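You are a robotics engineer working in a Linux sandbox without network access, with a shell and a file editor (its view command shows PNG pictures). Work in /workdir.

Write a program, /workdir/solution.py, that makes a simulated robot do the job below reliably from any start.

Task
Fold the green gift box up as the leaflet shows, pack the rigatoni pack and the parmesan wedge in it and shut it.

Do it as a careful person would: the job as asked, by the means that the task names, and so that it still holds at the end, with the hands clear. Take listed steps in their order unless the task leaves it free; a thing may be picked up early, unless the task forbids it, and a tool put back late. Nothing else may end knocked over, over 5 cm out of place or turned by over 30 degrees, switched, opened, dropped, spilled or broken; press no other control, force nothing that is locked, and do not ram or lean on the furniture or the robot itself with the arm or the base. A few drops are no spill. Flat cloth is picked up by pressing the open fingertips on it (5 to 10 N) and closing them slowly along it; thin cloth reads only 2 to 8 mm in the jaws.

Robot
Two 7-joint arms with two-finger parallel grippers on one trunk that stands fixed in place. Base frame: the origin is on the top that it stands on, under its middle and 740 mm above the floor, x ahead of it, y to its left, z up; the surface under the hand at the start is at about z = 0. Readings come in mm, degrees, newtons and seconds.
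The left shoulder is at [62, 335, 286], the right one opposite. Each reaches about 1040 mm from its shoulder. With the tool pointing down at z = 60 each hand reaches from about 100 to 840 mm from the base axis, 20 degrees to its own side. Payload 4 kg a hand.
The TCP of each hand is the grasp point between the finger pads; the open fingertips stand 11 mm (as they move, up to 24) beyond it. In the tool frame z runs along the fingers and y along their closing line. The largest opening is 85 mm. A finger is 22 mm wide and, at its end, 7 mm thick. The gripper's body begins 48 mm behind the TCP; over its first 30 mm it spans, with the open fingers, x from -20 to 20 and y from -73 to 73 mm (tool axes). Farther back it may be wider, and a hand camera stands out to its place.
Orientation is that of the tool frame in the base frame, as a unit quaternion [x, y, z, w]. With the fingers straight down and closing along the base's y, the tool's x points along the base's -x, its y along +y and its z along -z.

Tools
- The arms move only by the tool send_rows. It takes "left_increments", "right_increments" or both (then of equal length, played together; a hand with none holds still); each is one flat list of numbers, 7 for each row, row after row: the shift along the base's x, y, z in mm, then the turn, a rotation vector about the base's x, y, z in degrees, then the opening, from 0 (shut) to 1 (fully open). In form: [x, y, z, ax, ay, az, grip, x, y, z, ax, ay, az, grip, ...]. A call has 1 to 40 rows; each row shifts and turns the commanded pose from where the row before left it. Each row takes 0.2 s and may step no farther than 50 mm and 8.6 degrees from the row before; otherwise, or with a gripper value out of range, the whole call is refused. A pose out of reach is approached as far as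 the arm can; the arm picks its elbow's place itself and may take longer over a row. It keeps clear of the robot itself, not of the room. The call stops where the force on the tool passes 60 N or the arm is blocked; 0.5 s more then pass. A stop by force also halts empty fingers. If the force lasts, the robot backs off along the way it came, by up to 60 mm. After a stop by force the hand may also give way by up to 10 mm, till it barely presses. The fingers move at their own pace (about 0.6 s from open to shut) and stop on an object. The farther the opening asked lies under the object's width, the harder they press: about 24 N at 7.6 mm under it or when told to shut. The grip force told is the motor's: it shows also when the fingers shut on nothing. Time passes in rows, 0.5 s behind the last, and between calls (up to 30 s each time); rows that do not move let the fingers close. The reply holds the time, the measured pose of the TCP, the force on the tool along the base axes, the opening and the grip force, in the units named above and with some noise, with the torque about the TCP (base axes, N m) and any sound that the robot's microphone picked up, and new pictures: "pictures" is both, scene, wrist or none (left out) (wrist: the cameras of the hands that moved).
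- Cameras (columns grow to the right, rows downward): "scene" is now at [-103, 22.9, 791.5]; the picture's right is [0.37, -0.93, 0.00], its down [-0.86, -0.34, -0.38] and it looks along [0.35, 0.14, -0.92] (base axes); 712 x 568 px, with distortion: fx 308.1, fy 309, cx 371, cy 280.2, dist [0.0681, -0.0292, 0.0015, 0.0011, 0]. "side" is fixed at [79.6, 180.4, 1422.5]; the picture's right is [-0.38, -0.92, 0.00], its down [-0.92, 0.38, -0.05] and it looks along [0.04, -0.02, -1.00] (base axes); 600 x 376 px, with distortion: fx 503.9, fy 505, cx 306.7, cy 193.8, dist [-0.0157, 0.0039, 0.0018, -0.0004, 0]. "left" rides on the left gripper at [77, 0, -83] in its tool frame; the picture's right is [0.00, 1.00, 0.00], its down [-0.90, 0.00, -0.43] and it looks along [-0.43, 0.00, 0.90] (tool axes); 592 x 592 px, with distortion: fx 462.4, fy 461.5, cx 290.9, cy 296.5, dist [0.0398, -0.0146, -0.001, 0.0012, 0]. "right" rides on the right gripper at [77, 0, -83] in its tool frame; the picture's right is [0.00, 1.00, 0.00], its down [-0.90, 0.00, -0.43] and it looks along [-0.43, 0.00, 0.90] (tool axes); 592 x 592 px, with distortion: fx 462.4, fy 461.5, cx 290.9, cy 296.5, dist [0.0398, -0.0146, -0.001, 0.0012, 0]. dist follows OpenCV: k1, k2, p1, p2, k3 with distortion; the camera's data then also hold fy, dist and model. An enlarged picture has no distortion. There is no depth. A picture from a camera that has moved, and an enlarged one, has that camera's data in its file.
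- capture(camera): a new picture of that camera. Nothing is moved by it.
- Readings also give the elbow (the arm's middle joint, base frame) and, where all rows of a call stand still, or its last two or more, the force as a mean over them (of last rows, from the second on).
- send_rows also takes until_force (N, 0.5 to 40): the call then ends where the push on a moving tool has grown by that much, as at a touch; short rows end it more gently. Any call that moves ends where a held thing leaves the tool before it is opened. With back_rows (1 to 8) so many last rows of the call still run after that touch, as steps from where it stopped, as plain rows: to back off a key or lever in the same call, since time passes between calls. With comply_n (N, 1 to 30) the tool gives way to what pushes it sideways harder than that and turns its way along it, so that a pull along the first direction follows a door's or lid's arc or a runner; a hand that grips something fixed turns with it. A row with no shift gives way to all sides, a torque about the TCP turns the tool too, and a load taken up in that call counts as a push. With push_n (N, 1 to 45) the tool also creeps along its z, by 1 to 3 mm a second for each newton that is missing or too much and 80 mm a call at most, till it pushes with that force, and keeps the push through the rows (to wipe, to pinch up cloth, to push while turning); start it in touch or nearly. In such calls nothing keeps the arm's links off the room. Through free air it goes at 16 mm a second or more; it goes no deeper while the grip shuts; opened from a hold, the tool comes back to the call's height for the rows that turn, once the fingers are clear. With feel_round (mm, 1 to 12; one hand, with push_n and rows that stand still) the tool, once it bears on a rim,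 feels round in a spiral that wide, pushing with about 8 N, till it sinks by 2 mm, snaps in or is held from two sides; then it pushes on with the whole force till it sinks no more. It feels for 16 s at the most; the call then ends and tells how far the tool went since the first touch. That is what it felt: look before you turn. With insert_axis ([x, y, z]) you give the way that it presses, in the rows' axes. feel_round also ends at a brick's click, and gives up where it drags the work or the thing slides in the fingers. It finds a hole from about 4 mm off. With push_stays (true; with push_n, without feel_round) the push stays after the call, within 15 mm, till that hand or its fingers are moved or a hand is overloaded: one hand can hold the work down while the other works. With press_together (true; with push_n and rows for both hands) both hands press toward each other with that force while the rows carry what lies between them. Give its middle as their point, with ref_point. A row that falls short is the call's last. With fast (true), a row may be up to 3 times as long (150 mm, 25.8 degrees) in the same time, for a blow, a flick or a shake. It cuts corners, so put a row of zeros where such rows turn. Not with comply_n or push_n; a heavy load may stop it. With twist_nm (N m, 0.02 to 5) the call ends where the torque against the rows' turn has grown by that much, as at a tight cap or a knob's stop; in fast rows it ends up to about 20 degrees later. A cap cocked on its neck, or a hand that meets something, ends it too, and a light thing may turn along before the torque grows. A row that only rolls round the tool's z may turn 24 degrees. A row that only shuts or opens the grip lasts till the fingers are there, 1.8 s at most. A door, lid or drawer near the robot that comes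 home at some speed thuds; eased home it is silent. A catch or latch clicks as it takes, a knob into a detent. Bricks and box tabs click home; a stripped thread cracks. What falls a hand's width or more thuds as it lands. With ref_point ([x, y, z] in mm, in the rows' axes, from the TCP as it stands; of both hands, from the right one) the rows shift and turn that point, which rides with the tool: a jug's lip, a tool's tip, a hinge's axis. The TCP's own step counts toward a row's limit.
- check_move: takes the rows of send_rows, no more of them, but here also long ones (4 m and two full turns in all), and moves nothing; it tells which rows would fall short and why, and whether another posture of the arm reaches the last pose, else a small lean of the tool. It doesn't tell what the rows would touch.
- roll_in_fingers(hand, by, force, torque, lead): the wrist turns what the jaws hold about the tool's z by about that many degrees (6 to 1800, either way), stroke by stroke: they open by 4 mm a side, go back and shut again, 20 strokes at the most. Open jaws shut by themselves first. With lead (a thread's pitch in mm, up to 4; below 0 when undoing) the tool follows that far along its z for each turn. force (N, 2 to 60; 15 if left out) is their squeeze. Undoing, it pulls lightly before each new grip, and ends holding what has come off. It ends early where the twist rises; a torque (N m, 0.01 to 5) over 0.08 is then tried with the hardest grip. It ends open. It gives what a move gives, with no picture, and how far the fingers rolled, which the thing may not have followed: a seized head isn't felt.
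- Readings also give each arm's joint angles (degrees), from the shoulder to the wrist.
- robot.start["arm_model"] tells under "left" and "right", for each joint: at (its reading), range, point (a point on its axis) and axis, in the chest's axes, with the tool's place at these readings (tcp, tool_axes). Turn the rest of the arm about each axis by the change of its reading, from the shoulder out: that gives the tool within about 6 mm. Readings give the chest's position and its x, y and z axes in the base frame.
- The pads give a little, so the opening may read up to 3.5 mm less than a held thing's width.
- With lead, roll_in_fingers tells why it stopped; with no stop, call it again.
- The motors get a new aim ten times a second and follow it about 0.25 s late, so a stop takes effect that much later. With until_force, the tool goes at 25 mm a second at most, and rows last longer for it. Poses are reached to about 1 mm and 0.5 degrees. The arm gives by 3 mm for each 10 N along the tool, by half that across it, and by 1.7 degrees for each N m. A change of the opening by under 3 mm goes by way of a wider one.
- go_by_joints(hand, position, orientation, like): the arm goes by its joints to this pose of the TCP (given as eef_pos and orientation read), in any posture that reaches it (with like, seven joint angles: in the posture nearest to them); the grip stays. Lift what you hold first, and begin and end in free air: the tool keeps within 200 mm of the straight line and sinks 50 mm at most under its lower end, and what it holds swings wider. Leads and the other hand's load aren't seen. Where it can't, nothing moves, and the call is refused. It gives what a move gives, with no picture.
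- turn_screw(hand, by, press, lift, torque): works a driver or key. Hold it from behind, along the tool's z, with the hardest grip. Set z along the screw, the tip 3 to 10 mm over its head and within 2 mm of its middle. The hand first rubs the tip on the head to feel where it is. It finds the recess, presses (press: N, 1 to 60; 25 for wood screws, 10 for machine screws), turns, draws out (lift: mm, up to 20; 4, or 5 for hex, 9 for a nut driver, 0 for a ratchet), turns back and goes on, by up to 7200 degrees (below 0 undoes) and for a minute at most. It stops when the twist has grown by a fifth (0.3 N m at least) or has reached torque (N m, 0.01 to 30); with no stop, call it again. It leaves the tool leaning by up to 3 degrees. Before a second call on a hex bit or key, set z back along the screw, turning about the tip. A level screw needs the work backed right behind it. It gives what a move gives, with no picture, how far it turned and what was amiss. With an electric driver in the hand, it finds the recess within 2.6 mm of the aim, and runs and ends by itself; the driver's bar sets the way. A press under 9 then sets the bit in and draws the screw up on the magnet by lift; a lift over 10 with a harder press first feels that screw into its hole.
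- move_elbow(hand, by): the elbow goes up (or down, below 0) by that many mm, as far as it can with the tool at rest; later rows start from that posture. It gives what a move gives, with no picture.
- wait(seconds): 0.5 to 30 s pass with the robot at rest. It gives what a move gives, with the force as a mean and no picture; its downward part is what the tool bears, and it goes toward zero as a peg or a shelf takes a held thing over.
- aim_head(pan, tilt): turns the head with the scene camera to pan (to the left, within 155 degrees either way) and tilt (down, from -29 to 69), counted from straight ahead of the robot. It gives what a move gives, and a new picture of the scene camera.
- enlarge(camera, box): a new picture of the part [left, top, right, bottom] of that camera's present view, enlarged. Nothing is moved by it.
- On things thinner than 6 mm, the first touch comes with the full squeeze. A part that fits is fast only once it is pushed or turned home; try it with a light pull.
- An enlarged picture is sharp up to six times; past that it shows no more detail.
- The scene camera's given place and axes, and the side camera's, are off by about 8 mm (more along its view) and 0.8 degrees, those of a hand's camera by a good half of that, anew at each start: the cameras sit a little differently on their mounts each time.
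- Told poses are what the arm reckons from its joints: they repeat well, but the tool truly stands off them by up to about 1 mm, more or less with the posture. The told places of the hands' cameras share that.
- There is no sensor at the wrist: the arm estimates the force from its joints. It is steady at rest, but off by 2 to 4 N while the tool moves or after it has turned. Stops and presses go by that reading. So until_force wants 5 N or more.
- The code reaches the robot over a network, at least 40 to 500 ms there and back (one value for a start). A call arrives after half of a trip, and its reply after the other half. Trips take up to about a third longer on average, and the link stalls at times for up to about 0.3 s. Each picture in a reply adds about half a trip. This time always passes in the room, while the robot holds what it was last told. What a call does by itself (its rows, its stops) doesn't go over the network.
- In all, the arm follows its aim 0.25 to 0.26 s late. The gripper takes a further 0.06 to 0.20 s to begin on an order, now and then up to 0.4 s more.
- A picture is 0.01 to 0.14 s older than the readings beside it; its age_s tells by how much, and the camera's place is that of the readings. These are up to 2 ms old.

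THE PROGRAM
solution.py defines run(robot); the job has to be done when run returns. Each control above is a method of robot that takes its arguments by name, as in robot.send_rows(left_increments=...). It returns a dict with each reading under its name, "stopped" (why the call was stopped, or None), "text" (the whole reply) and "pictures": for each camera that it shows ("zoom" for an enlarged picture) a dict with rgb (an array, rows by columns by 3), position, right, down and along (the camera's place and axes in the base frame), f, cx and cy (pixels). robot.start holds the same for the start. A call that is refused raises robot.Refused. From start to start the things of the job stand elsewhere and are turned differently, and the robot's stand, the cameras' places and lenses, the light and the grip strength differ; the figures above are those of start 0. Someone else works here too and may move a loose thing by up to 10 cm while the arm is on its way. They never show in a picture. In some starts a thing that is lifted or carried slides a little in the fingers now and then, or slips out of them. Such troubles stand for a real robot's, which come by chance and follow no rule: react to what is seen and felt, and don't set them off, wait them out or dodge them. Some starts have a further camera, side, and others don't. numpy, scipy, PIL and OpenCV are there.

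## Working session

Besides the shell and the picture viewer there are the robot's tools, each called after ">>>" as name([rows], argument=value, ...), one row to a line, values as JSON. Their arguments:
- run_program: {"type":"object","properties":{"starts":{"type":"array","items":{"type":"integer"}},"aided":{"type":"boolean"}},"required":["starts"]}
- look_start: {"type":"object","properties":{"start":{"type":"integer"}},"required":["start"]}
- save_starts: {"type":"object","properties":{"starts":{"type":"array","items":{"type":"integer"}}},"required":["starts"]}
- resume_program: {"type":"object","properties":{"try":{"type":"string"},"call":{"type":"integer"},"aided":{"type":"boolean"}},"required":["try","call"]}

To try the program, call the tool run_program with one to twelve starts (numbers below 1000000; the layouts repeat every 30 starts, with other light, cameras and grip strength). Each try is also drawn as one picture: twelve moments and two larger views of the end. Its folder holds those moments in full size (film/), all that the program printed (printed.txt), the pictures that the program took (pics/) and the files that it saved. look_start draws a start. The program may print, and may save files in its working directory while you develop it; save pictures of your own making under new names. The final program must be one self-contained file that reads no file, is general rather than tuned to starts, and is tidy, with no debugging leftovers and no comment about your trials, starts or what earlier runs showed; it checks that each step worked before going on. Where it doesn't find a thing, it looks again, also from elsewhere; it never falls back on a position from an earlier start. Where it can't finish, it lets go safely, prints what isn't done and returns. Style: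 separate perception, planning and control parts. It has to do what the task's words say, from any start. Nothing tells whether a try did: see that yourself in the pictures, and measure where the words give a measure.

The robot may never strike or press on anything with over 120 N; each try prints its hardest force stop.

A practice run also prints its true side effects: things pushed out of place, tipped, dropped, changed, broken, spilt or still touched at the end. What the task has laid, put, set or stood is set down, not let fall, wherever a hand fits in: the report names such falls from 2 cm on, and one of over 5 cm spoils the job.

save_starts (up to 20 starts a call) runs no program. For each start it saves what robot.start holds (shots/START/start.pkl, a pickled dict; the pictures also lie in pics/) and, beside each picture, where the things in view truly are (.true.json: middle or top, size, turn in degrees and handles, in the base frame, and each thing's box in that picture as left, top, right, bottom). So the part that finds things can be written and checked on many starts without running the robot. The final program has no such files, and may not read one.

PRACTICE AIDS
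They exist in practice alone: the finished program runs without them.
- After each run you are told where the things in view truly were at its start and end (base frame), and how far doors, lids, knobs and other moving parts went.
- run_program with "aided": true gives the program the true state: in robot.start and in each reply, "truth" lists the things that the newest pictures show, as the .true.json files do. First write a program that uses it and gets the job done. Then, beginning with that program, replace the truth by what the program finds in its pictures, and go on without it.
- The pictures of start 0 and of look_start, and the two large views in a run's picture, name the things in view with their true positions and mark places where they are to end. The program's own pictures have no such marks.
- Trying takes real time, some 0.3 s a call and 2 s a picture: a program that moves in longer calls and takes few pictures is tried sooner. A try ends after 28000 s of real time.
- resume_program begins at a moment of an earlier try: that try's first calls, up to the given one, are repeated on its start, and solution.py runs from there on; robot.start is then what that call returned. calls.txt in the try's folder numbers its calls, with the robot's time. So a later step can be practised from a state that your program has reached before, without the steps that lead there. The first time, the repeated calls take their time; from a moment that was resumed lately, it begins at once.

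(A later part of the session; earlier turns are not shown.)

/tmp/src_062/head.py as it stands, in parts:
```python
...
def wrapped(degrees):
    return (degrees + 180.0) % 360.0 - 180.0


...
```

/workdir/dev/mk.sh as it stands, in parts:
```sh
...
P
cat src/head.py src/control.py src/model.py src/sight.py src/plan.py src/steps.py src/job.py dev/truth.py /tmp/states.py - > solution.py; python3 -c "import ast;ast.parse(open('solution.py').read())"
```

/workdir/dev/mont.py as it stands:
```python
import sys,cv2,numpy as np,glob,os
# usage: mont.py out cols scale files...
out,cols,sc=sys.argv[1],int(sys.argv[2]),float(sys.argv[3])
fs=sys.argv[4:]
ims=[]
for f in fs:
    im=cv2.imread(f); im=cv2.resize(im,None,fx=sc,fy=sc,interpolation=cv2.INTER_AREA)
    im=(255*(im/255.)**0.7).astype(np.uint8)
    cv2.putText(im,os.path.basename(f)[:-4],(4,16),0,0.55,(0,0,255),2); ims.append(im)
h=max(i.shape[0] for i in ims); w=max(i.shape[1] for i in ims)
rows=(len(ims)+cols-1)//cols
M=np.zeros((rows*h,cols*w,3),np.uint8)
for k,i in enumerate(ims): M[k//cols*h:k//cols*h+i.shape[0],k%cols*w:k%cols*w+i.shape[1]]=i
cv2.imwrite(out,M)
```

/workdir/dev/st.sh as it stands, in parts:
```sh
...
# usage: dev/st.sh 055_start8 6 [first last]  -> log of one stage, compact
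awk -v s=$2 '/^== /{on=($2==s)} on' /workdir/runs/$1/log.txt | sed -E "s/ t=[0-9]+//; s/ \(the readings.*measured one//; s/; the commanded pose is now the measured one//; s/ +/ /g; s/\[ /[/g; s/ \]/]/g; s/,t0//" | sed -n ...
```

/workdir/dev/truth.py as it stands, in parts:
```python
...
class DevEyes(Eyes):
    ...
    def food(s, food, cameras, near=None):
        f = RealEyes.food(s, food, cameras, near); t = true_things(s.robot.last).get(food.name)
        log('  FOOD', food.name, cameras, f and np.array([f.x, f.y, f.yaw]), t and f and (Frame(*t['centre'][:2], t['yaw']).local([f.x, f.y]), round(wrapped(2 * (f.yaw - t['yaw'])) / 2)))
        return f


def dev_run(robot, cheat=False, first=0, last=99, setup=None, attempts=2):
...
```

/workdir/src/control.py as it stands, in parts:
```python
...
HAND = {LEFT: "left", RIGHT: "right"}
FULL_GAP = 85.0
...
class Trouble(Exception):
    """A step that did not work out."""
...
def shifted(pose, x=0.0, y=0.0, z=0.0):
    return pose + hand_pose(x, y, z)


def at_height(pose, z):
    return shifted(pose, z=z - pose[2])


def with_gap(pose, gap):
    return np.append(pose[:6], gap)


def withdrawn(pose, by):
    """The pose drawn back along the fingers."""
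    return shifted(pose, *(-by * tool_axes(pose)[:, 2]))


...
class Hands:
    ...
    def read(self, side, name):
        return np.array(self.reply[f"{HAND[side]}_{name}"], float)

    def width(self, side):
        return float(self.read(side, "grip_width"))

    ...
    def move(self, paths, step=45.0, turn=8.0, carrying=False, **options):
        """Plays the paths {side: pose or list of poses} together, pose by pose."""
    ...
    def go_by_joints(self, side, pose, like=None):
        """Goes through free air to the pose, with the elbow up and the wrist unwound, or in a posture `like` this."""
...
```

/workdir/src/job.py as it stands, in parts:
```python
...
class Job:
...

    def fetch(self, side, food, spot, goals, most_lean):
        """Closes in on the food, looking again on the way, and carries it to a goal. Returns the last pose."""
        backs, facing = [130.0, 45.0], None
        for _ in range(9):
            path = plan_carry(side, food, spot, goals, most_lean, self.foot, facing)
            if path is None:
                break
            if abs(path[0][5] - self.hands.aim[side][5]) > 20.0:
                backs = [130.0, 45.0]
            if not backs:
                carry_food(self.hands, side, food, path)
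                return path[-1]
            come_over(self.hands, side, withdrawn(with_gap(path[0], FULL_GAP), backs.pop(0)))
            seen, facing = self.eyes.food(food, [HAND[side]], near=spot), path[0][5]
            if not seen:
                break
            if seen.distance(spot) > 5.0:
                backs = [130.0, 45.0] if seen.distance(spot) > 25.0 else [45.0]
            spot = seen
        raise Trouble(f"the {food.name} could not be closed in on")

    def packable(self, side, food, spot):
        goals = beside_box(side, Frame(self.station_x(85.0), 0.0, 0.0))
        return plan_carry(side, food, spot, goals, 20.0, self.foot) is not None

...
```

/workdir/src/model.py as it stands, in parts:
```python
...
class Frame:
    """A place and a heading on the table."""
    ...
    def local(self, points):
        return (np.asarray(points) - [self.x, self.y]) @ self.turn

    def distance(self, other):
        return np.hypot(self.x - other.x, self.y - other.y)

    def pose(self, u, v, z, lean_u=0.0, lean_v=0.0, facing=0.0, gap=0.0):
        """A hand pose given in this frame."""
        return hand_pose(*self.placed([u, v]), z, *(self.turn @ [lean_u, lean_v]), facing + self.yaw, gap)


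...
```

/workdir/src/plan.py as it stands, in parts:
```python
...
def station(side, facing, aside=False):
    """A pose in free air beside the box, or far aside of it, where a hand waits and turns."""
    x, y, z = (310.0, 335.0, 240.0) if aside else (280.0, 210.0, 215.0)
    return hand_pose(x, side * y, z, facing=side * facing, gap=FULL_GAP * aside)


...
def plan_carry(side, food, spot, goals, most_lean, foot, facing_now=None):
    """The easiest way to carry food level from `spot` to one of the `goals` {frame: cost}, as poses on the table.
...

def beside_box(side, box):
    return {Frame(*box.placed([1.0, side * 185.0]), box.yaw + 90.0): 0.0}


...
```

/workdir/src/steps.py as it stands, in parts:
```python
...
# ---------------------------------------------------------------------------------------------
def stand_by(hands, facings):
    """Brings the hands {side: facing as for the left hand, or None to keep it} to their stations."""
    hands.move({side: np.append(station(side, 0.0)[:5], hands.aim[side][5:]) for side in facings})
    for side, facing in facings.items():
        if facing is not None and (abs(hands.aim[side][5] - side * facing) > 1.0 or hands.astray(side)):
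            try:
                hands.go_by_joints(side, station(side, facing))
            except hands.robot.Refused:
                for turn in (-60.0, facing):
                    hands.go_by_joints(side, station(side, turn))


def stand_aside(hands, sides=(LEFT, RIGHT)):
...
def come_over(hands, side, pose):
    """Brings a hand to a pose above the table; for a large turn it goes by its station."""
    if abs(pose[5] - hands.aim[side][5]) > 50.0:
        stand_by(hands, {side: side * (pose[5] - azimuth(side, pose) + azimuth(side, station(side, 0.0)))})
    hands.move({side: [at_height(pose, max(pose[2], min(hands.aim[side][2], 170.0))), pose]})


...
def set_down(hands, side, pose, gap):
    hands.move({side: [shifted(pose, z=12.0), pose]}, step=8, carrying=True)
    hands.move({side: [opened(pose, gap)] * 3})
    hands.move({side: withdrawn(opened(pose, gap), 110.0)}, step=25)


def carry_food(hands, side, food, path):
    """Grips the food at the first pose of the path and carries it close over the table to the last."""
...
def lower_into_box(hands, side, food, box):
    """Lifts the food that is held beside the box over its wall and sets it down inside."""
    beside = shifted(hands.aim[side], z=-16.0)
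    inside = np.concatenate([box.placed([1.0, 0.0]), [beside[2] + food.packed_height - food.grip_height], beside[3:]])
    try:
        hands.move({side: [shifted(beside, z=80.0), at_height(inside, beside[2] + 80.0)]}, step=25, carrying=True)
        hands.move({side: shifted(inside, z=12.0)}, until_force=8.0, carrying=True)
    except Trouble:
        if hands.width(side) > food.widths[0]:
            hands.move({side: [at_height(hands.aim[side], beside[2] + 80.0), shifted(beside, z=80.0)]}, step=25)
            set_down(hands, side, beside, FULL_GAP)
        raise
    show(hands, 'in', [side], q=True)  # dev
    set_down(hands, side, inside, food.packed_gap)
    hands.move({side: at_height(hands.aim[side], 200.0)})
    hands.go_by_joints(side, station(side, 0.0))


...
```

```bash
cd /workdir && ls runs/065_start142/pics | head -14; for f in runs/06[235]*/log.txt; do awk -v f=$f '/^== 7/{p=1} /^== 8/{p=0} p&&/^hold/{print substr(f,6,12), substr($0,1,100)} p&&/TROUBLE/{print "    ", substr($0,1,80)}' $f | sed -E 's/ t=[0-9]+//'; done | head -60
```

```text
000_left.json
000_left.png
000_right.json
000_right.png
000_scene.json
000_scene.png
000_side.json
000_side.png
001_scene.json
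001_scene.png
009_scene.json
009_scene.png
010_zoom.json
010_zoom.png
062_start60/ hold |l e=[ 0.2 -0.4 14.2] F=[-3  6 32] w=0.0 q=[ 19  44 -30 129 -20  -8 151] ey=242
062_start68/ hold |l e=[ 0.  -0.3 14.5] F=[-6  6 36] w=0.0 q=[ 20  44 -31 131 -20 -12 149] ey=237
062_start69/ hold |r e=[ 0.2  0.2 14.3] F=[-9 -6 32] w=0.0 q=[ 19  44 -31 129 -21  -9 152] ey=-243
062_start72/ hold |l e=[ 0.3 -0.3 14.6] F=[-6  6 36] w=0.0 q=[ 18  44 -31 129 -21  -9 152] ey=245
062_start73/ hold |l e=[ 0.  -0.5 14.6] F=[-6 12 39] w=0.0 q=[ 19  44 -30 129 -20  -9 150] ey=241
062_start74/ hold |l e=[ 0.3  0.5 14.7] F=[-6  8 32] w=0.0 q=[ 19  44 -30 129 -19  -9 150] ey=242
062_start80/ hold |r e=[ 0.4 -0.  14.3] F=[ -3 -10  34] w=0.0 q=[ 19  44 -31 130 -20 -10 150] ey=-240
062_start81/ hold |r e=[-0.4 -0.1 14.5] F=[-5 -5 35] w=0.0 q=[ 19  44 -31 129 -24  -8 154] ey=-243
062_start82/ hold |l e=[-0.   0.1 14.7] F=[-4  8 34] w=0.0 q=[ 18  44 -31 129 -25 -10 155] ey=244
062_start84/ hold |r e=[ 0.   0.4 14.5] F=[-3 -9 34] w=0.0 q=[ 20  44 -32 131 -23 -12 152] ey=-239
062_start86/ hold |r e=[ 0.7  0.5 14.4] F=[-7 -7 33] w=0.0 q=[ 19  44 -30 129 -21  -9 151] ey=-243
062_start88/ hold |r e=[ 0.7  0.8 14.1] F=[-4 -7 31] w=0.0 q=[ 19  44 -30 129 -23  -8 154] ey=-243
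063_start100 hold |l e=[ 0.8 -0.2 14.3] F=[-5  5 34] w=0.0 q=[ 19  44 -32 131 -24 -11 154] ey=242
063_start107 hold |r e=[ 0.1  0.6 14.6] F=[-4 -5 39] w=0.0 q=[ 18  44 -31 129 -21  -9 152] ey=-244
063_start108 hold |r e=[-0.9 -0.4 14.3] F=[-6 -7 37] w=0.0 q=[ 19  44 -30 129 -19  -9 150] ey=-242
063_start110 hold |r e=[ 0.4  0.4 14.5] F=[-5 -7 33] w=0.0 q=[ 19  44 -31 131 -22 -11 152] ey=-239
063_start114 hold |r e=[ 0.  -0.1 14.2] F=[-2 -7 37] w=0.0 q=[ 20  44 -32 132 -23 -13 152] ey=-236
063_start116 hold |r e=[ 0.7  0.2 14.5] F=[-6 -8 32] w=0.0 q=[ 19  44 -30 129 -16  -8 147] ey=-242
063_start117 hold |r e=[ 0.1  0.1 14.1] F=[-6 -8 32] w=0.0 q=[ 19  44 -30 128 -22  -8 154] ey=-242
063_start118 hold |r e=[-0.9  0.2 13.8] F=[-6 -5 32] w=0.0 q=[ 18  44 -31 129 -22  -9 153] ey=-245
063_start95/ hold |r e=[-0.  -0.1 14.3] F=[-6 -5 36] w=0.0 q=[ 19  44 -31 129 -22  -9 153] ey=-243
063_start99/ hold |r e=[ 0.7 -0.1 14.2] F=[-8 -7 34] w=0.0 q=[ 18  44 -31 129 -25  -9 156] ey=-245
065_start120 hold |l e=[-0.   0.2 14.6] F=[-4  9 37] w=0.0 q=[ 19  44 -30 129 -20  -9 151] ey=242
065_start125 hold |r e=[-0.5 -0.2 14.6] F=[-4 -8 36] w=0.0 q=[ 19  44 -30 130 -19 -10 150] ey=-243
065_start127 hold |l e=[ 0.3  0.2 14.7] F=[-5  5 32] w=0.0 q=[ 18  44 -32 130 -25 -10 155] ey=245
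065_start128 hold |l e=[ 0.3  0.1 14.3] F=[-4  8 35] w=0.0 q=[ 20  44 -32 132 -24 -12 152] ey=237
065_start130 hold |l e=[-0.7  0.1 14.7] F=[-10   8  35] w=0.0 q=[ 19  44 -32 132 -25 -12 154] ey=240
065_start138 hold |r e=[ 0.4  0.2 14.5] F=[-5 -5 32] w=0.0 q=[ 19  44 -31 129 -22  -9 152] ey=-242
065_start139 hold |l e=[ 0.6 -0.2 14.3] F=[-7  3 35] w=0.0 q=[ 19  44 -30 129 -20  -9 150] ey=243
065_start140 hold |r e=[ 0.4  0.2 13.9] F=[-8 -6 32] w=0.0 q=[ 19  44 -31 131 -22 -12 152] ey=-239
065_start144 hold |r e=[-0.4  0.5 14.8] F=[-6 -3 37] w=0.0 q=[ 20  44 -32 132 -22 -13 150] ey=-234
     TROUBLE stopped in row 2 (right hand): the force on the tool passed its limit at
065_start144 hold |r e=[ 0.2  0.3 15. ] F=[-8 -3 36] w=0.0 q=[ 20  44 -31 132 -22 -12 150] ey=-235
     TROUBLE stopped in row 3 (right hand): the force on the tool passed its limit at
065_start144 hold |r e=[ 0.3 -0.1 15. ] F=[-7 -3 38] w=0.0 q=[ 20  44 -31 131 -22 -12 150] ey=-236
065_start146 hold |r e=[ 0.1 -0.  14.3] F=[-3 -6 32] w=0.0 q=[ 19  44 -30 129 -21  -9 151] ey=-241
065_start148 hold |r e=[ 0.3  0.4 14.2] F=[-7 -7 34] w=0.0 q=[ 18  44 -31 129 -24  -9 154] ey=-245
```

```bash
cd /workdir && for f in runs/055_start20/log.txt runs/056_start0/log.txt runs/058_start42/log.txt runs/06[235]*/log.txt; do echo -n "$(echo $f | cut -c6-17) "; grep -h "^grip \|^in t\|^carried t.*w=[345][0-9].*q=\|TROUBLE.*left the tool" $f | sed -E 's/^TROUBLE.*/SLIP/; s/^grip r.*w=([0-9.]+).*/| R \1/; s/^grip p.*w=([0-9.]+).*/| P \1/; s/^(in|carried).*w=([0-9.]+).*/\2/' | tr '\n' ' '; echo; done; python3 dev/mont.py /tmp/m.png 3 0.8 $(ls runs/065_start142/pics/*right.png | sed -n 2,7p); ls runs/065_start142/pics/*right.png | sed -n 2,7p
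```

```text
055_start20/ | P 38.0 SLIP | P 37.6 SLIP | P 38.0 38.0 | R 54.0 54.0 | R 54.0 54.0 54.0 | P 38.0 SLIP | P 37.6 34.0 SLIP | P 37.2 37.2 37.2 
056_start0/l | P 35.6 35.6 | R 54.0 54.0 54.0 | P 35.6 SLIP | P 35.6 35.6 34.4 
058_start42/ | P 36.7 36.7 | R 54.4 54.4 54.4 | P 34.9 SLIP | P 35.3 35.3 34.6 
062_start60/ | P 36.7 36.7 | R 53.8 53.8 53.8 | P 37.1 37.1 37.1 
062_start68/ | P 36.3 36.3 | R 54.1 54.1 | R 54.1 54.1 54.1 | P 36.3 36.3 36.3 
062_start69/ | R 54.0 54.0 | P 34.6 34.6 | R 54.0 54.0 54.0 | P 37.2 37.2 37.2 
062_start72/ | P 36.5 36.5 | R 54.0 54.0 54.0 | P 35.3 35.3 35.3 
062_start73/ | R 54.5 54.5 | R 53.9 53.9 53.9 | P 36.8 36.8 36.8 
062_start74/ | P 37.7 37.7 | R 54.0 54.0 | R 54.5 54.5 54.5 | P 35.1 35.1 35.1 
062_start80/ | P 37.1 37.1 | R 53.8 53.8 | R 53.8 53.8 53.8 | P 34.3 34.3 34.3 
062_start81/ | P 36.3 36.3 | R 54.3 54.3 54.3 | P 34.5 34.5 34.5 
062_start82/ | P 38.4 38.4 | R 54.0 54.0 54.0 | P 35.2 35.2 35.2 
062_start84/ | P 39.9 39.9 | R 54.0 54.0 54.0 | P 36.9 36.9 36.9 
062_start86/ | R 53.9 | R 53.9 53.9 53.9 | P 38.4 38.4 38.4 
062_start88/ | R 53.9 53.9 | R 53.9 53.9 53.9 | P 38.5 38.5 38.5 
063_start100 | P 35.5 35.5 | R 54.5 54.5 54.5 | P 36.0 36.0 36.0 
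063_start107 | R 54.0 54.0 | P 38.0 38.0 | R 54.0 54.0 54.0 | P 37.5 37.5 37.5 
063_start108 | R 54.1 54.1 | R 54.1 54.1 54.1 | P 35.2 35.2 35.2 
063_start110 | P 35.6 35.6 | R 53.9 53.9 | R 53.9 53.9 53.9 | P 37.6 37.6 37.6 
063_start112 
063_start114 | P 38.1 38.1 | R 54.2 53.9 
063_start116 | R 54.0 54.0 | R 54.4 54.4 54.4 | P 37.9 37.9 37.9 
063_start117 | R 54.3 54.3 | R 54.0 54.0 54.0 | P 38.4 38.4 38.4 
063_start118 | R 54.5 54.5 | R 54.0 54.0 54.0 | P 38.4 38.4 38.4 
063_start95/ | R 54.1 54.1 | R 54.1 54.1 54.1 | P 38.3 38.3 38.3 
063_start98/ | P 36.0 36.0 
063_start99/ | R 53.8 53.8 | P 34.3 34.3 | R 53.8 53.8 53.8 | P 37.4 37.4 37.4 
065_start120 | P 35.6 35.6 | R 54.1 54.1 54.1 | P 36.3 36.3 36.3 
065_start125 | R 54.0 54.0 | R 54.0 54.0 54.0 | P 39.1 39.1 39.1 
065_start127 | P 37.6 37.6 | R 54.0 54.0 | R 54.0 54.0 | R 54.0 54.0 54.0 | P 35.7 35.7 35.7 
065_start128 | P 35.3 35.3 | R 54.0 54.0 | R 54.0 54.0 54.0 | P 35.7 35.7 35.7 
065_start130 | P 35.5 35.5 | R 54.2 54.2 54.2 | P 35.5 SLIP | P 35.1 35.1 SLIP 
065_start138 | R 54.0 54.0 | R 54.0 54.0 54.0 | P 35.1 35.1 35.1 
065_start139 | P 36.8 36.8 | R 54.1 54.1 54.1 | P 35.5 35.5 35.5 
065_start140 | P 36.6 36.6 | R 54.8 54.4 | R 54.0 54.0 | R 54.0 54.0 54.0 | P 35.9 35.9 35.9 
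065_start142 
065_start144 | P 36.5 36.5 | R 54.1 54.1 54.1 | P 36.8 36.8 36.8 
065_start146 | R 54.0 54.0 | R 54.0 54.0 54.0 | P 38.3 38.3 38.3 
065_start148 | R 54.0 54.0 | R 54.0 54.0 54.0 | P 38.7 38.7 38.7 
runs/065_start142/pics/016_right.png
runs/065_start142/pics/019_right.png
runs/065_start142/pics/024_right.png
runs/065_start142/pics/030_right.png
runs/065_start142/pics/036_right.png
runs/065_start142/pics/042_right.png
```

View /tmp/m.png

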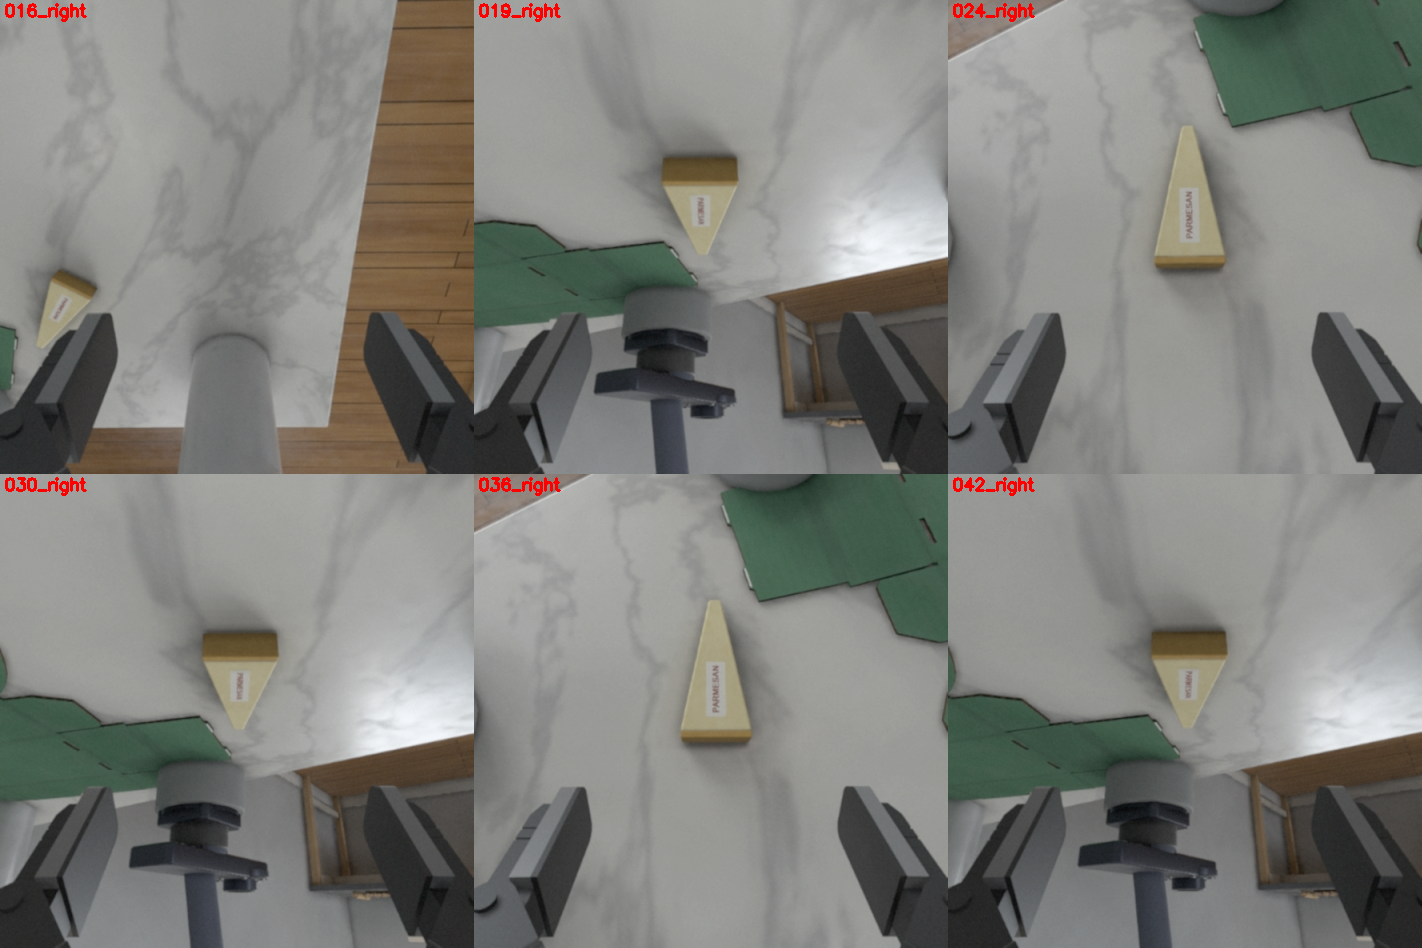

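```bash
cd /workdir && python3 - <<'E'
p='src/job.py'; s=open(p).read()
a=s.index('    def fetch('); b=s.index('    def packable(')
s=s[:a]+'''    def fetch(self, side, food, spot, goals, most_lean):
        """Closes in on the food, looking again on the way, and carries it to a goal. Returns the last pose."""
        path = facing = None
        for _ in range(10):
            grip = path and grip_following(path[0], spot)
            if grip is None:
                path, backs = plan_carry(side, food, spot, goals, most_lean, self.foot, facing), [130.0, 45.0]
                if path is None:
                    break
                grip = path[0]
            if not backs:
                carry_food(self.hands, side, food, [grip, *path[1:]])
                return path[-1]
            come_over(self.hands, side, withdrawn(with_gap(grip, FULL_GAP), backs.pop(0)))
            seen, facing = self.eyes.food(food, [HAND[side]], near=spot), grip[5]
            if not seen:
                break
            if seen.distance(spot) > 5.0:
                backs = [45.0]
            spot = seen
        raise Trouble(f"the {food.name} could not be closed in on")

'''+s[b:]
open(p,'w').write(s)

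p='src/plan.py'; s=open(p).read()
s=s.replace('''def beside_box(side, box):''','''def grip_following(grip, spot):
    """A planned grip, moved to where the food is now seen; None if that is too far off for the plan to hold."""
    turn = wrapped(2 * (spot.yaw - grip[5])) / 2
    if np.hypot(*spot.local(grip[:2])) > 16.0 or abs(turn) > 10.0:
        return None
    return Frame(spot.x, spot.y, turn).pose(0.0, 0.0, *grip[2:])


def beside_box(side, box):''')
open(p,'w').write(s)

p='src/steps.py'; s=open(p).read()
s=s.replace('''            try:
                hands.go_by_joints(side, station(side, facing))
            except hands.robot.Refused:
                for turn in (-60.0, facing):
                    hands.go_by_joints(side, station(side, turn))
''','''            turn_at_station(hands, side, facing)
''')
s=s.replace('''def stand_by(hands, facings):''','''def turn_at_station(hands, side, facing):
    """Where the arm finds no direct way to this facing, it goes by way of another."""
    for way in ((facing,), (-60.0, facing), (0.0, facing), (60.0, facing)):
        with suppress(hands.robot.Refused):
            for turn in way:
                hands.go_by_joints(side, station(side, turn))
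            return
    raise Trouble(f"the {HAND[side]} arm finds no way to turn")


def stand_by(hands, facings):''')
s=s.replace('''        hands.move({side: [shifted(beside, z=80.0), at_height(inside, beside[2] + 80.0)]}, step=25, carrying=True)
''','''        over_wall = [shifted(beside, z=78.0), at_height(inside, beside[2] + 78.0), at_height(inside, beside[2] + 62.0)]
        hands.move({side: over_wall}, step=25, carrying=True)
''')
open(p,'w').write(s)
E
sed -n '/^def lower_into_box/,/^def drag/p' src/steps.py; grep -n "go_by_joints" src/*.py
```

```text
def lower_into_box(hands, side, food, box):
    """Lifts the food that is held beside the box over its wall and sets it down inside."""
    beside = shifted(hands.aim[side], z=-16.0)
    inside = np.concatenate([box.placed([1.0, 0.0]), [beside[2] + food.packed_height - food.grip_height], beside[3:]])
    try:
        over_wall = [shifted(beside, z=78.0), at_height(inside, beside[2] + 78.0), at_height(inside, beside[2] + 62.0)]
        hands.move({side: over_wall}, step=25, carrying=True)
        hands.move({side: shifted(inside, z=12.0)}, until_force=8.0, carrying=True)
    except Trouble:
        if hands.width(side) > food.widths[0]:
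            hands.move({side: [at_height(hands.aim[side], beside[2] + 80.0), shifted(beside, z=80.0)]}, step=25)
            set_down(hands, side, beside, FULL_GAP)
        raise
    show(hands, 'in', [side], q=True)  # dev
    set_down(hands, side, inside, food.packed_gap)
    hands.move({side: at_height(hands.aim[side], 200.0)})
    hands.go_by_joints(side, station(side, 0.0))


def drag_blank(hands, box, shift, u):
src/control.py:192:    def go_by_joints(self, side, pose, like=None):
src/control.py:196:            self.reply = self.robot.go_by_joints(hand=HAND[side], position=tcp_of(pose).tolist(), like=like,
src/job.py:299:        hands.go_by_joints(side, station(side, -90.0))
src/steps.py:9:                hands.go_by_joints(side, station(side, turn))
src/steps.py:43:                hands.go_by_joints(side, station(side, -60.0))
src/steps.py:94:    hands.go_by_joints(side, station(side, 0.0))
src/steps.py:307:    hands.go_by_joints(side, entry, like=WRIST_TURNED)
src/steps.py:317:    hands.go_by_joints(side, station(side, 90.0))
```

```bash
cd /workdir && python3 - <<'E'
p='src/steps.py'; s=open(p).read()
s=s.replace('turn_at_station','to_station')
s=s.replace('''    """Where the arm finds no direct way to this facing, it goes by way of another."""''','''    """Goes by the joints to the station; where the arm finds no direct way to this facing, by way of another."""''')
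s=s.replace('''            with suppress(hands.robot.Refused):
                hands.go_by_joints(side, station(side, -60.0))
''','''            with suppress(Trouble):
                to_station(hands, side, -60.0)
''')
s=s.replace("hands.go_by_joints(side, station(side, 0.0))","to_station(hands, side, 0.0)")
s=s.replace("hands.go_by_joints(side, station(side, 90.0))","to_station(hands, side, 90.0)")
a=s.index("    try:\n        over_wall"); b=s.index("            set_down(hands, side, beside, FULL_GAP)")
s=s[:a]+'''    over_wall = shifted(beside, z=78.0)
    try:
        above = at_height(inside, over_wall[2])
        hands.move({side: [over_wall, above, shifted(above, z=-16.0)]}, step=25, carrying=True)
        hands.move({side: shifted(inside, z=12.0)}, until_force=8.0, carrying=True)
    except Trouble:
        if hands.width(side) > food.widths[0]:
            hands.move({side: [at_height(hands.aim[side], over_wall[2]), over_wall]}, step=25)
'''+s[b:]
open(p,'w').write(s)
p='src/job.py'; s=open(p).read()
s=s.replace("hands.go_by_joints(side, station(side, -90.0))","to_station(hands, side, -90.0)")
open(p,'w').write(s)
E
sed -n 1,48p src/steps.py; dev/mk.sh <<'E'
def run(robot): dev_run(robot, attempts=6, last=5)
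E
```

```text
# ---------------------------------------------------------------------------------------------
# The steps of the job
# ---------------------------------------------------------------------------------------------
def to_station(hands, side, facing):
    """Goes by the joints to the station; where the arm finds no direct way to this facing, by way of another."""
    for way in ((facing,), (-60.0, facing), (0.0, facing), (60.0, facing)):
        with suppress(hands.robot.Refused):
            for turn in way:
                hands.go_by_joints(side, station(side, turn))
            return
    raise Trouble(f"the {HAND[side]} arm finds no way to turn")


def stand_by(hands, facings):
    """Brings the hands {side: facing as for the left hand, or None to keep it} to their stations."""
    hands.move({side: np.append(station(side, 0.0)[:5], hands.aim[side][5:]) for side in facings})
    for side, facing in facings.items():
        if facing is not None and (abs(hands.aim[side][5] - side * facing) > 1.0 or hands.astray(side)):
            to_station(hands, side, facing)


def stand_aside(hands, sides=(LEFT, RIGHT)):
    """Takes the hands out of the middle, with their cameras on the sides of the table."""
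    for side in sides:
        if abs(hands.aim[side][5]) > 45.0 or hands.astray(side):
            stand_by(hands, {side: 0.0})
    hands.move({side: station(side, 0.0, aside=True) for side in sides})


def let_go(hands):
    """Opens what the fingers pinch and draws both hands up out of the work."""
    for side in HAND:
        if side * hands.read(side, "elbow")[1] > WIDEST_ELBOW:
            hands.raise_elbow(side)
        pose = hands.measured(side)
        if pose[2] < 200.0:
            pose = opened(pose, min(FULL_GAP, pose[6] + 14.0))
            back = withdrawn(pose, 70.0)
            hands.move({side: [pose, pose, back, at_height(back, max(215.0, pose[2] + 70.0))]}, step=20)
    for side in HAND:
        if hands.astray(side):
            with suppress(Trouble):
                to_station(hands, side, -60.0)
    stand_by(hands, {LEFT: None, RIGHT: None})


def come_over(hands, side, pose):
    """Brings a hand to a pose above the table; for a large turn it goes by its station."""
```

>>> run_program(starts=[142,158,170,169,165,150,157,168,159,167,98,112], aided=true)

```text
start 142: the program ran to its end; ended at 128 s after 69 calls; force stops 0; side effects: none; picture: runs/066_start142/film.png
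truly, at the start (base frame, mm): green gift box middle [135.0, 137.0, 2.0], turned -108.0 degrees; rigatoni pack middle [195.0, 451.0, 10.0], turned -147.0 degrees; green gift box inside top [139.0, 136.0, 3.0], turned -108.0 degrees; parmesan wedge middle [144.0, -143.0, 9.0], turned 147.0 degrees; leaflet middle [533.0, 152.0, 133.0], turned -90.0 degrees; green gift box tuck flap middle [373.0, 62.0, 2.0], turned to -0.0 degrees (shut 90.0, open 0.0); green gift box lid middle [297.0, 86.0, 2.0], turned to -0.0 degrees (shut 90.0, open 0.0); green gift box right lid wing middle [267.0, -9.0, 2.0], turned to 0.0 degrees (shut 90.0, open 0.0); green gift box left lid wing middle [327.0, 182.0, 2.0], turned to 0.0 degrees (shut 90.0, open 0.0); green gift box back wall middle [217.0, 111.0, 2.0], turned to -0.0 degrees (shut 90.0, open 0.0); green gift box right back ear middle [182.0, 8.0, 2.0], turned to 0.0 degrees (shut 90.0, open 0.0); green gift box left back ear middle [248.0, 216.0, 2.0], turned to 0.0 degrees (shut 90.0, open 0.0); green gift box right outer wall middle [99.0, 23.0, 2.0], turned to -0.0 degrees (shut 90.0, open 0.0); green gift box left outer wall middle [171.0, 252.0, 2.0], turned to -0.0 degrees (shut 90.0, open 0.0); green gift box right wall top middle [88.0, -10.0, 2.0], turned to 0.0 degrees (shut 90.0, open 0.0); green gift box left wall top middle [182.0, 285.0, 2.0], turned to 0.0 degrees (shut 90.0, open 0.0)
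truly, at the end (base frame, mm): green gift box middle [109.0, 54.0, 2.0], turned -114.0 degrees; rigatoni pack middle [195.0, 451.0, 10.0], turned -147.0 degrees; green gift box inside top [113.0, 52.0, 3.0], turned -114.0 degrees; parmesan wedge middle [261.0, -356.0, 9.0], turned -161.0 degrees; green gift box left inner wall middle [187.0, 226.0, 2.0], turned to 0.0 degrees (shut 90.0, open 0.0); green gift box left back ear middle [230.0, 118.0, 2.0], turned to 0.2 degrees (shut 90.0, open 0.0); green gift box left wall top middle [173.0, 195.0, 2.0], turned to 0.0 degrees (shut 90.0, open 0.0); green gift box right lid wing middle [222.0, -108.0, 2.0], turned to 0.2 degrees (shut 90.0, open 0.0); green gift box left outer wall middle [159.0, 163.0, 2.0], turned to 0.0 degrees (shut 90.0, open 0.0); green gift box left lid wing middle [305.0, 75.0, 2.0], turned to 0.1 degrees (shut 90.0, open 0.0); green gift box tuck flap middle [336.0, -49.0, 2.0], turned to 0.1 degrees (shut 90.0, open 0.0); leaflet middle [533.0, 152.0, 133.0], turned -90.0 degrees; green gift box right back ear middle [141.0, -80.0, 2.0], turned to 0.1 degrees (shut 90.0, open 0.0); green gift box lid middle [263.0, -16.0, 2.0], turned to 0.0 degrees (shut 90.0, open 0.0); green gift box left front ear middle [77.0, 188.0, 2.0], turned to 0.0 degrees (shut 90.0, open 0.0); green gift box back wall middle [187.0, 18.0, 2.0], turned to -0.0 degrees (shut 90.0, open 0.0)
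truly, parts that move: green gift box tuck flap turns from 90 (shut) to 0 (open) degrees: -0 at the start, -0 to 0.1 on the way, 0.1 at the end; green gift box lid turns from 90 (shut) to 0 (open) degrees: -0 at the start, -0 to -0 on the way, 0 at the end; green gift box right lid wing turns from 90 (shut) to 0 (open) degrees: 0 at the start, 0 to 0.2 on the way, 0.2 at the end; green gift box left lid wing turns from 90 (shut) to 0 (open) degrees: 0 at the start, 0 to 0.1 on the way, 0.1 at the end; green gift box back wall turns from 90 (shut) to 0 (open) degrees: -0 at the start, -0 to -0 on the way, -0 at the end; green gift box right back ear turns from 90 (shut) to 0 (open) degrees: 0 at the start, 0 to 0.1 on the way, 0.1 at the end; green gift box left back ear turns from 90 (shut) to 0 (open) degrees: 0 at the start, 0 to 0.2 on the way, 0.2 at the end; green gift box right outer wall turns from 90 (shut) to 0 (open) degrees: -0 at the start, -0 to -0 on the way, 0 at the end
done 68

start 158: the program ran to its end; ended at 255 s after 129 calls; force stops 0; side effects: none; picture: runs/066_start158/film.png
truly, at the start (base frame, mm): green gift box middle [38.0, 162.0, 2.0], turned -101.0 degrees; rigatoni pack middle [193.0, 416.0, 10.0], turned 119.0 degrees; green gift box inside top [41.0, 162.0, 3.0], turned -101.0 degrees; parmesan wedge middle [143.0, -113.0, 9.0], turned -157.0 degrees; leaflet middle [466.0, 205.0, 133.0], turned -88.0 degrees; green gift box tuck flap middle [282.0, 113.0, 2.0], turned to -0.0 degrees (shut 90.0, open 0.0); green gift box lid middle [204.0, 129.0, 2.0], turned to -0.0 degrees (shut 90.0, open 0.0); green gift box right lid wing middle [184.0, 31.0, 2.0], turned to 0.0 degrees (shut 90.0, open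 0.0); green gift box left lid wing middle [224.0, 227.0, 2.0], turned to 0.0 degrees (shut 90.0, open 0.0); green gift box back wall middle [122.0, 145.0, 2.0], turned to -0.0 degrees (shut 90.0, open 0.0); green gift box right back ear middle [98.0, 39.0, 2.0], turned to 0.0 degrees (shut 90.0, open 0.0); green gift box left back ear middle [142.0, 252.0, 2.0], turned to 0.0 degrees (shut 90.0, open 0.0)
truly, at the end (base frame, mm): green gift box middle [39.0, 55.0, 2.0], turned -114.0 degrees; rigatoni pack middle [247.0, 361.0, 10.0], turned 145.0 degrees; green gift box inside top [43.0, 53.0, 3.0], turned -114.0 degrees; parmesan wedge middle [254.0, -361.0, 9.0], turned -158.0 degrees; leaflet middle [466.0, 205.0, 133.0], turned -88.0 degrees; green gift box left lid wing middle [235.0, 76.0, 2.0], turned to 0.1 degrees (shut 90.0, open 0.0); green gift box left back ear middle [161.0, 119.0, 2.0], turned to 0.1 degrees (shut 90.0, open 0.0); green gift box tuck flap middle [267.0, -48.0, 2.0], turned to 0.1 degrees (shut 90.0, open 0.0); green gift box right lid wing middle [153.0, -106.0, 2.0], turned to 0.1 degrees (shut 90.0, open 0.0); green gift box left inner wall middle [117.0, 227.0, 2.0], turned to 0.0 degrees (shut 90.0, open 0.0); green gift box left wall top middle [103.0, 196.0, 2.0], turned to 0.0 degrees (shut 90.0, open 0.0); green gift box left outer wall middle [89.0, 164.0, 2.0], turned to -0.0 degrees (shut 90.0, open 0.0); green gift box lid middle [194.0, -15.0, 2.0], turned to 0.0 degrees (shut 90.0, open 0.0); green gift box right back ear middle [71.0, -79.0, 2.0], turned to 0.1 degrees (shut 90.0, open 0.0); green gift box back wall middle [117.0, 19.0, 2.0], turned to -0.0 degrees (shut 90.0, open 0.0); green gift box left front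 ear middle [7.0, 188.0, 2.0], turned to 0.0 degrees (shut 90.0, open 0.0)
truly, parts that move: green gift box tuck flap turns from 90 (shut) to 0 (open) degrees: -0 at the start, -0 to 0.1 on the way, 0.1 at the end; green gift box lid turns from 90 (shut) to 0 (open) degrees: -0 at the start, -0 to -0 on the way, 0 at the end; green gift box right lid wing turns from 90 (shut) to 0 (open) degrees: 0 at the start, 0 to 0.1 on the way, 0.1 at the end; green gift box left lid wing turns from 90 (shut) to 0 (open) degrees: 0 at the start, 0 to 0.1 on the way, 0.1 at the end; green gift box back wall turns from 90 (shut) to 0 (open) degrees: -0 at the start, -0 to -0 on the way, -0 at the end; green gift box right back ear turns from 90 (shut) to 0 (open) degrees: 0 at the start, 0 to 0.1 on the way, 0.1 at the end; green gift box left back ear turns from 90 (shut) to 0 (open) degrees: 0 at the start, 0 to 0.1 on the way, 0.1 at the end; green gift box left outer wall turns from 90 (shut) to 0 (open) degrees: -0 at the start, -0 to -0 on the way, -0 at the end
done 128

start 170: the program ran to its end; ended at 244 s after 115 calls; force stops 0; side effects: none; picture: runs/066_start170/film.png
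truly, at the start (base frame, mm): green gift box middle [35.0, 166.0, 2.0], turned -63.0 degrees; rigatoni pack middle [206.0, 456.0, 10.0], turned 115.0 degrees; green gift box inside top [39.0, 168.0, 3.0], turned -63.0 degrees; parmesan wedge middle [304.0, -52.0, 9.0], turned -62.0 degrees; leaflet middle [472.0, 250.0, 133.0], turned -89.0 degrees; green gift box right lid wing middle [232.0, 154.0, 2.0], turned to 0.0 degrees (shut 90.0, open 0.0); green gift box right back ear middle [159.0, 107.0, 2.0], turned to 0.0 degrees (shut 90.0, open 0.0); green gift box right inner wall middle [121.0, -2.0, 2.0], turned to 0.0 degrees (shut 90.0, open 0.0); green gift box tuck flap middle [257.0, 279.0, 2.0], turned to -0.0 degrees (shut 90.0, open 0.0); green gift box right wall top middle [105.0, 28.0, 2.0], turned to 0.0 degrees (shut 90.0, open 0.0); green gift box lid middle [186.0, 243.0, 2.0], turned to -0.0 degrees (shut 90.0, open 0.0); green gift box right outer wall middle [89.0, 59.0, 2.0], turned to -0.0 degrees (shut 90.0, open 0.0); green gift box back wall middle [111.0, 205.0, 2.0], turned to -0.0 degrees (shut 90.0, open 0.0)
truly, at the end (base frame, mm): green gift box middle [36.0, -5.0, 2.0], turned -78.0 degrees; rigatoni pack middle [235.0, 358.0, 10.0], turned 145.0 degrees; parmesan wedge middle [272.0, -361.0, 9.0], turned -146.0 degrees; leaflet middle [472.0, 250.0, 133.0], turned -89.0 degrees; green gift box left lid wing middle [182.0, 128.0, 2.0], turned to 0.2 degrees (shut 90.0, open 0.0); green gift box right lid wing middle [223.0, -69.0, 2.0], turned to 0.2 degrees (shut 90.0, open 0.0); green gift box tuck flap middle [281.0, 46.0, 2.0], turned to 0.3 degrees (shut 90.0, open 0.0); green gift box right back ear middle [141.0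, -94.0, 2.0], turned to 0.1 degrees (shut 90.0, open 0.0); green gift box lid middle [202.0, 29.0, 2.0], turned to 0.0 degrees (shut 90.0, open 0.0); green gift box left back ear middle [97.0, 118.0, 2.0], turned to 0.2 degrees (shut 90.0, open 0.0); green gift box right inner wall middle [75.0, -190.0, 2.0], turned to 0.0 degrees (shut 90.0, open 0.0); green gift box right wall top middle [68.0, -157.0, 2.0], turned to 0.0 degrees (shut 90.0, open 0.0); green gift box right outer wall middle [61.0, -123.0, 2.0], turned to 0.0 degrees (shut 90.0, open 0.0); green gift box back wall middle [120.0, 12.0, 2.0], turned to -0.0 degrees (shut 90.0, open 0.0); green gift box left wall top middle [5.0, 146.0, 2.0], turned to 0.1 degrees (shut 90.0, open 0.0); green gift box left inner wall middle [-2.0, 180.0, 2.0], turned to 0.0 degrees (shut 90.0, open 0.0)
truly, parts that move: green gift box right lid wing turns from 90 (shut) to 0 (open) degrees: 0 at the start, 0 to 0.2 on the way, 0.2 at the end; green gift box right back ear turns from 90 (shut) to 0 (open) degrees: 0 at the start, 0 to 0.1 on the way, 0.1 at the end; green gift box right inner wall turns from 90 (shut) to 0 (open) degrees: 0 at the start, 0 to 0 on the way, 0 at the end; green gift box tuck flap turns from 90 (shut) to 0 (open) degrees: -0 at the start, -0 to 0.3 on the way, 0.3 at the end; green gift box right wall top turns from 90 (shut) to 0 (open) degrees: 0 at the start, 0 to 0 on the way, 0 at the end; green gift box lid turns from 90 (shut) to 0 (open) degrees: -0 at the start, -0 to -0 on the way, 0 at the end; green gift box right outer wall turns from 90 (shut) to 0 (open) degrees: -0 at the start, -0 to -0 on the way, 0 at the end; green gift box back wall turns from 90 (shut) to 0 (open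) degrees: -0 at the start, -0 to -0 on the way, -0 at the end
done 114

start 169: the program ran to its end; ended at 147 s after 76 calls; force stops 0; side effects: none; picture: runs/066_start169/film.png
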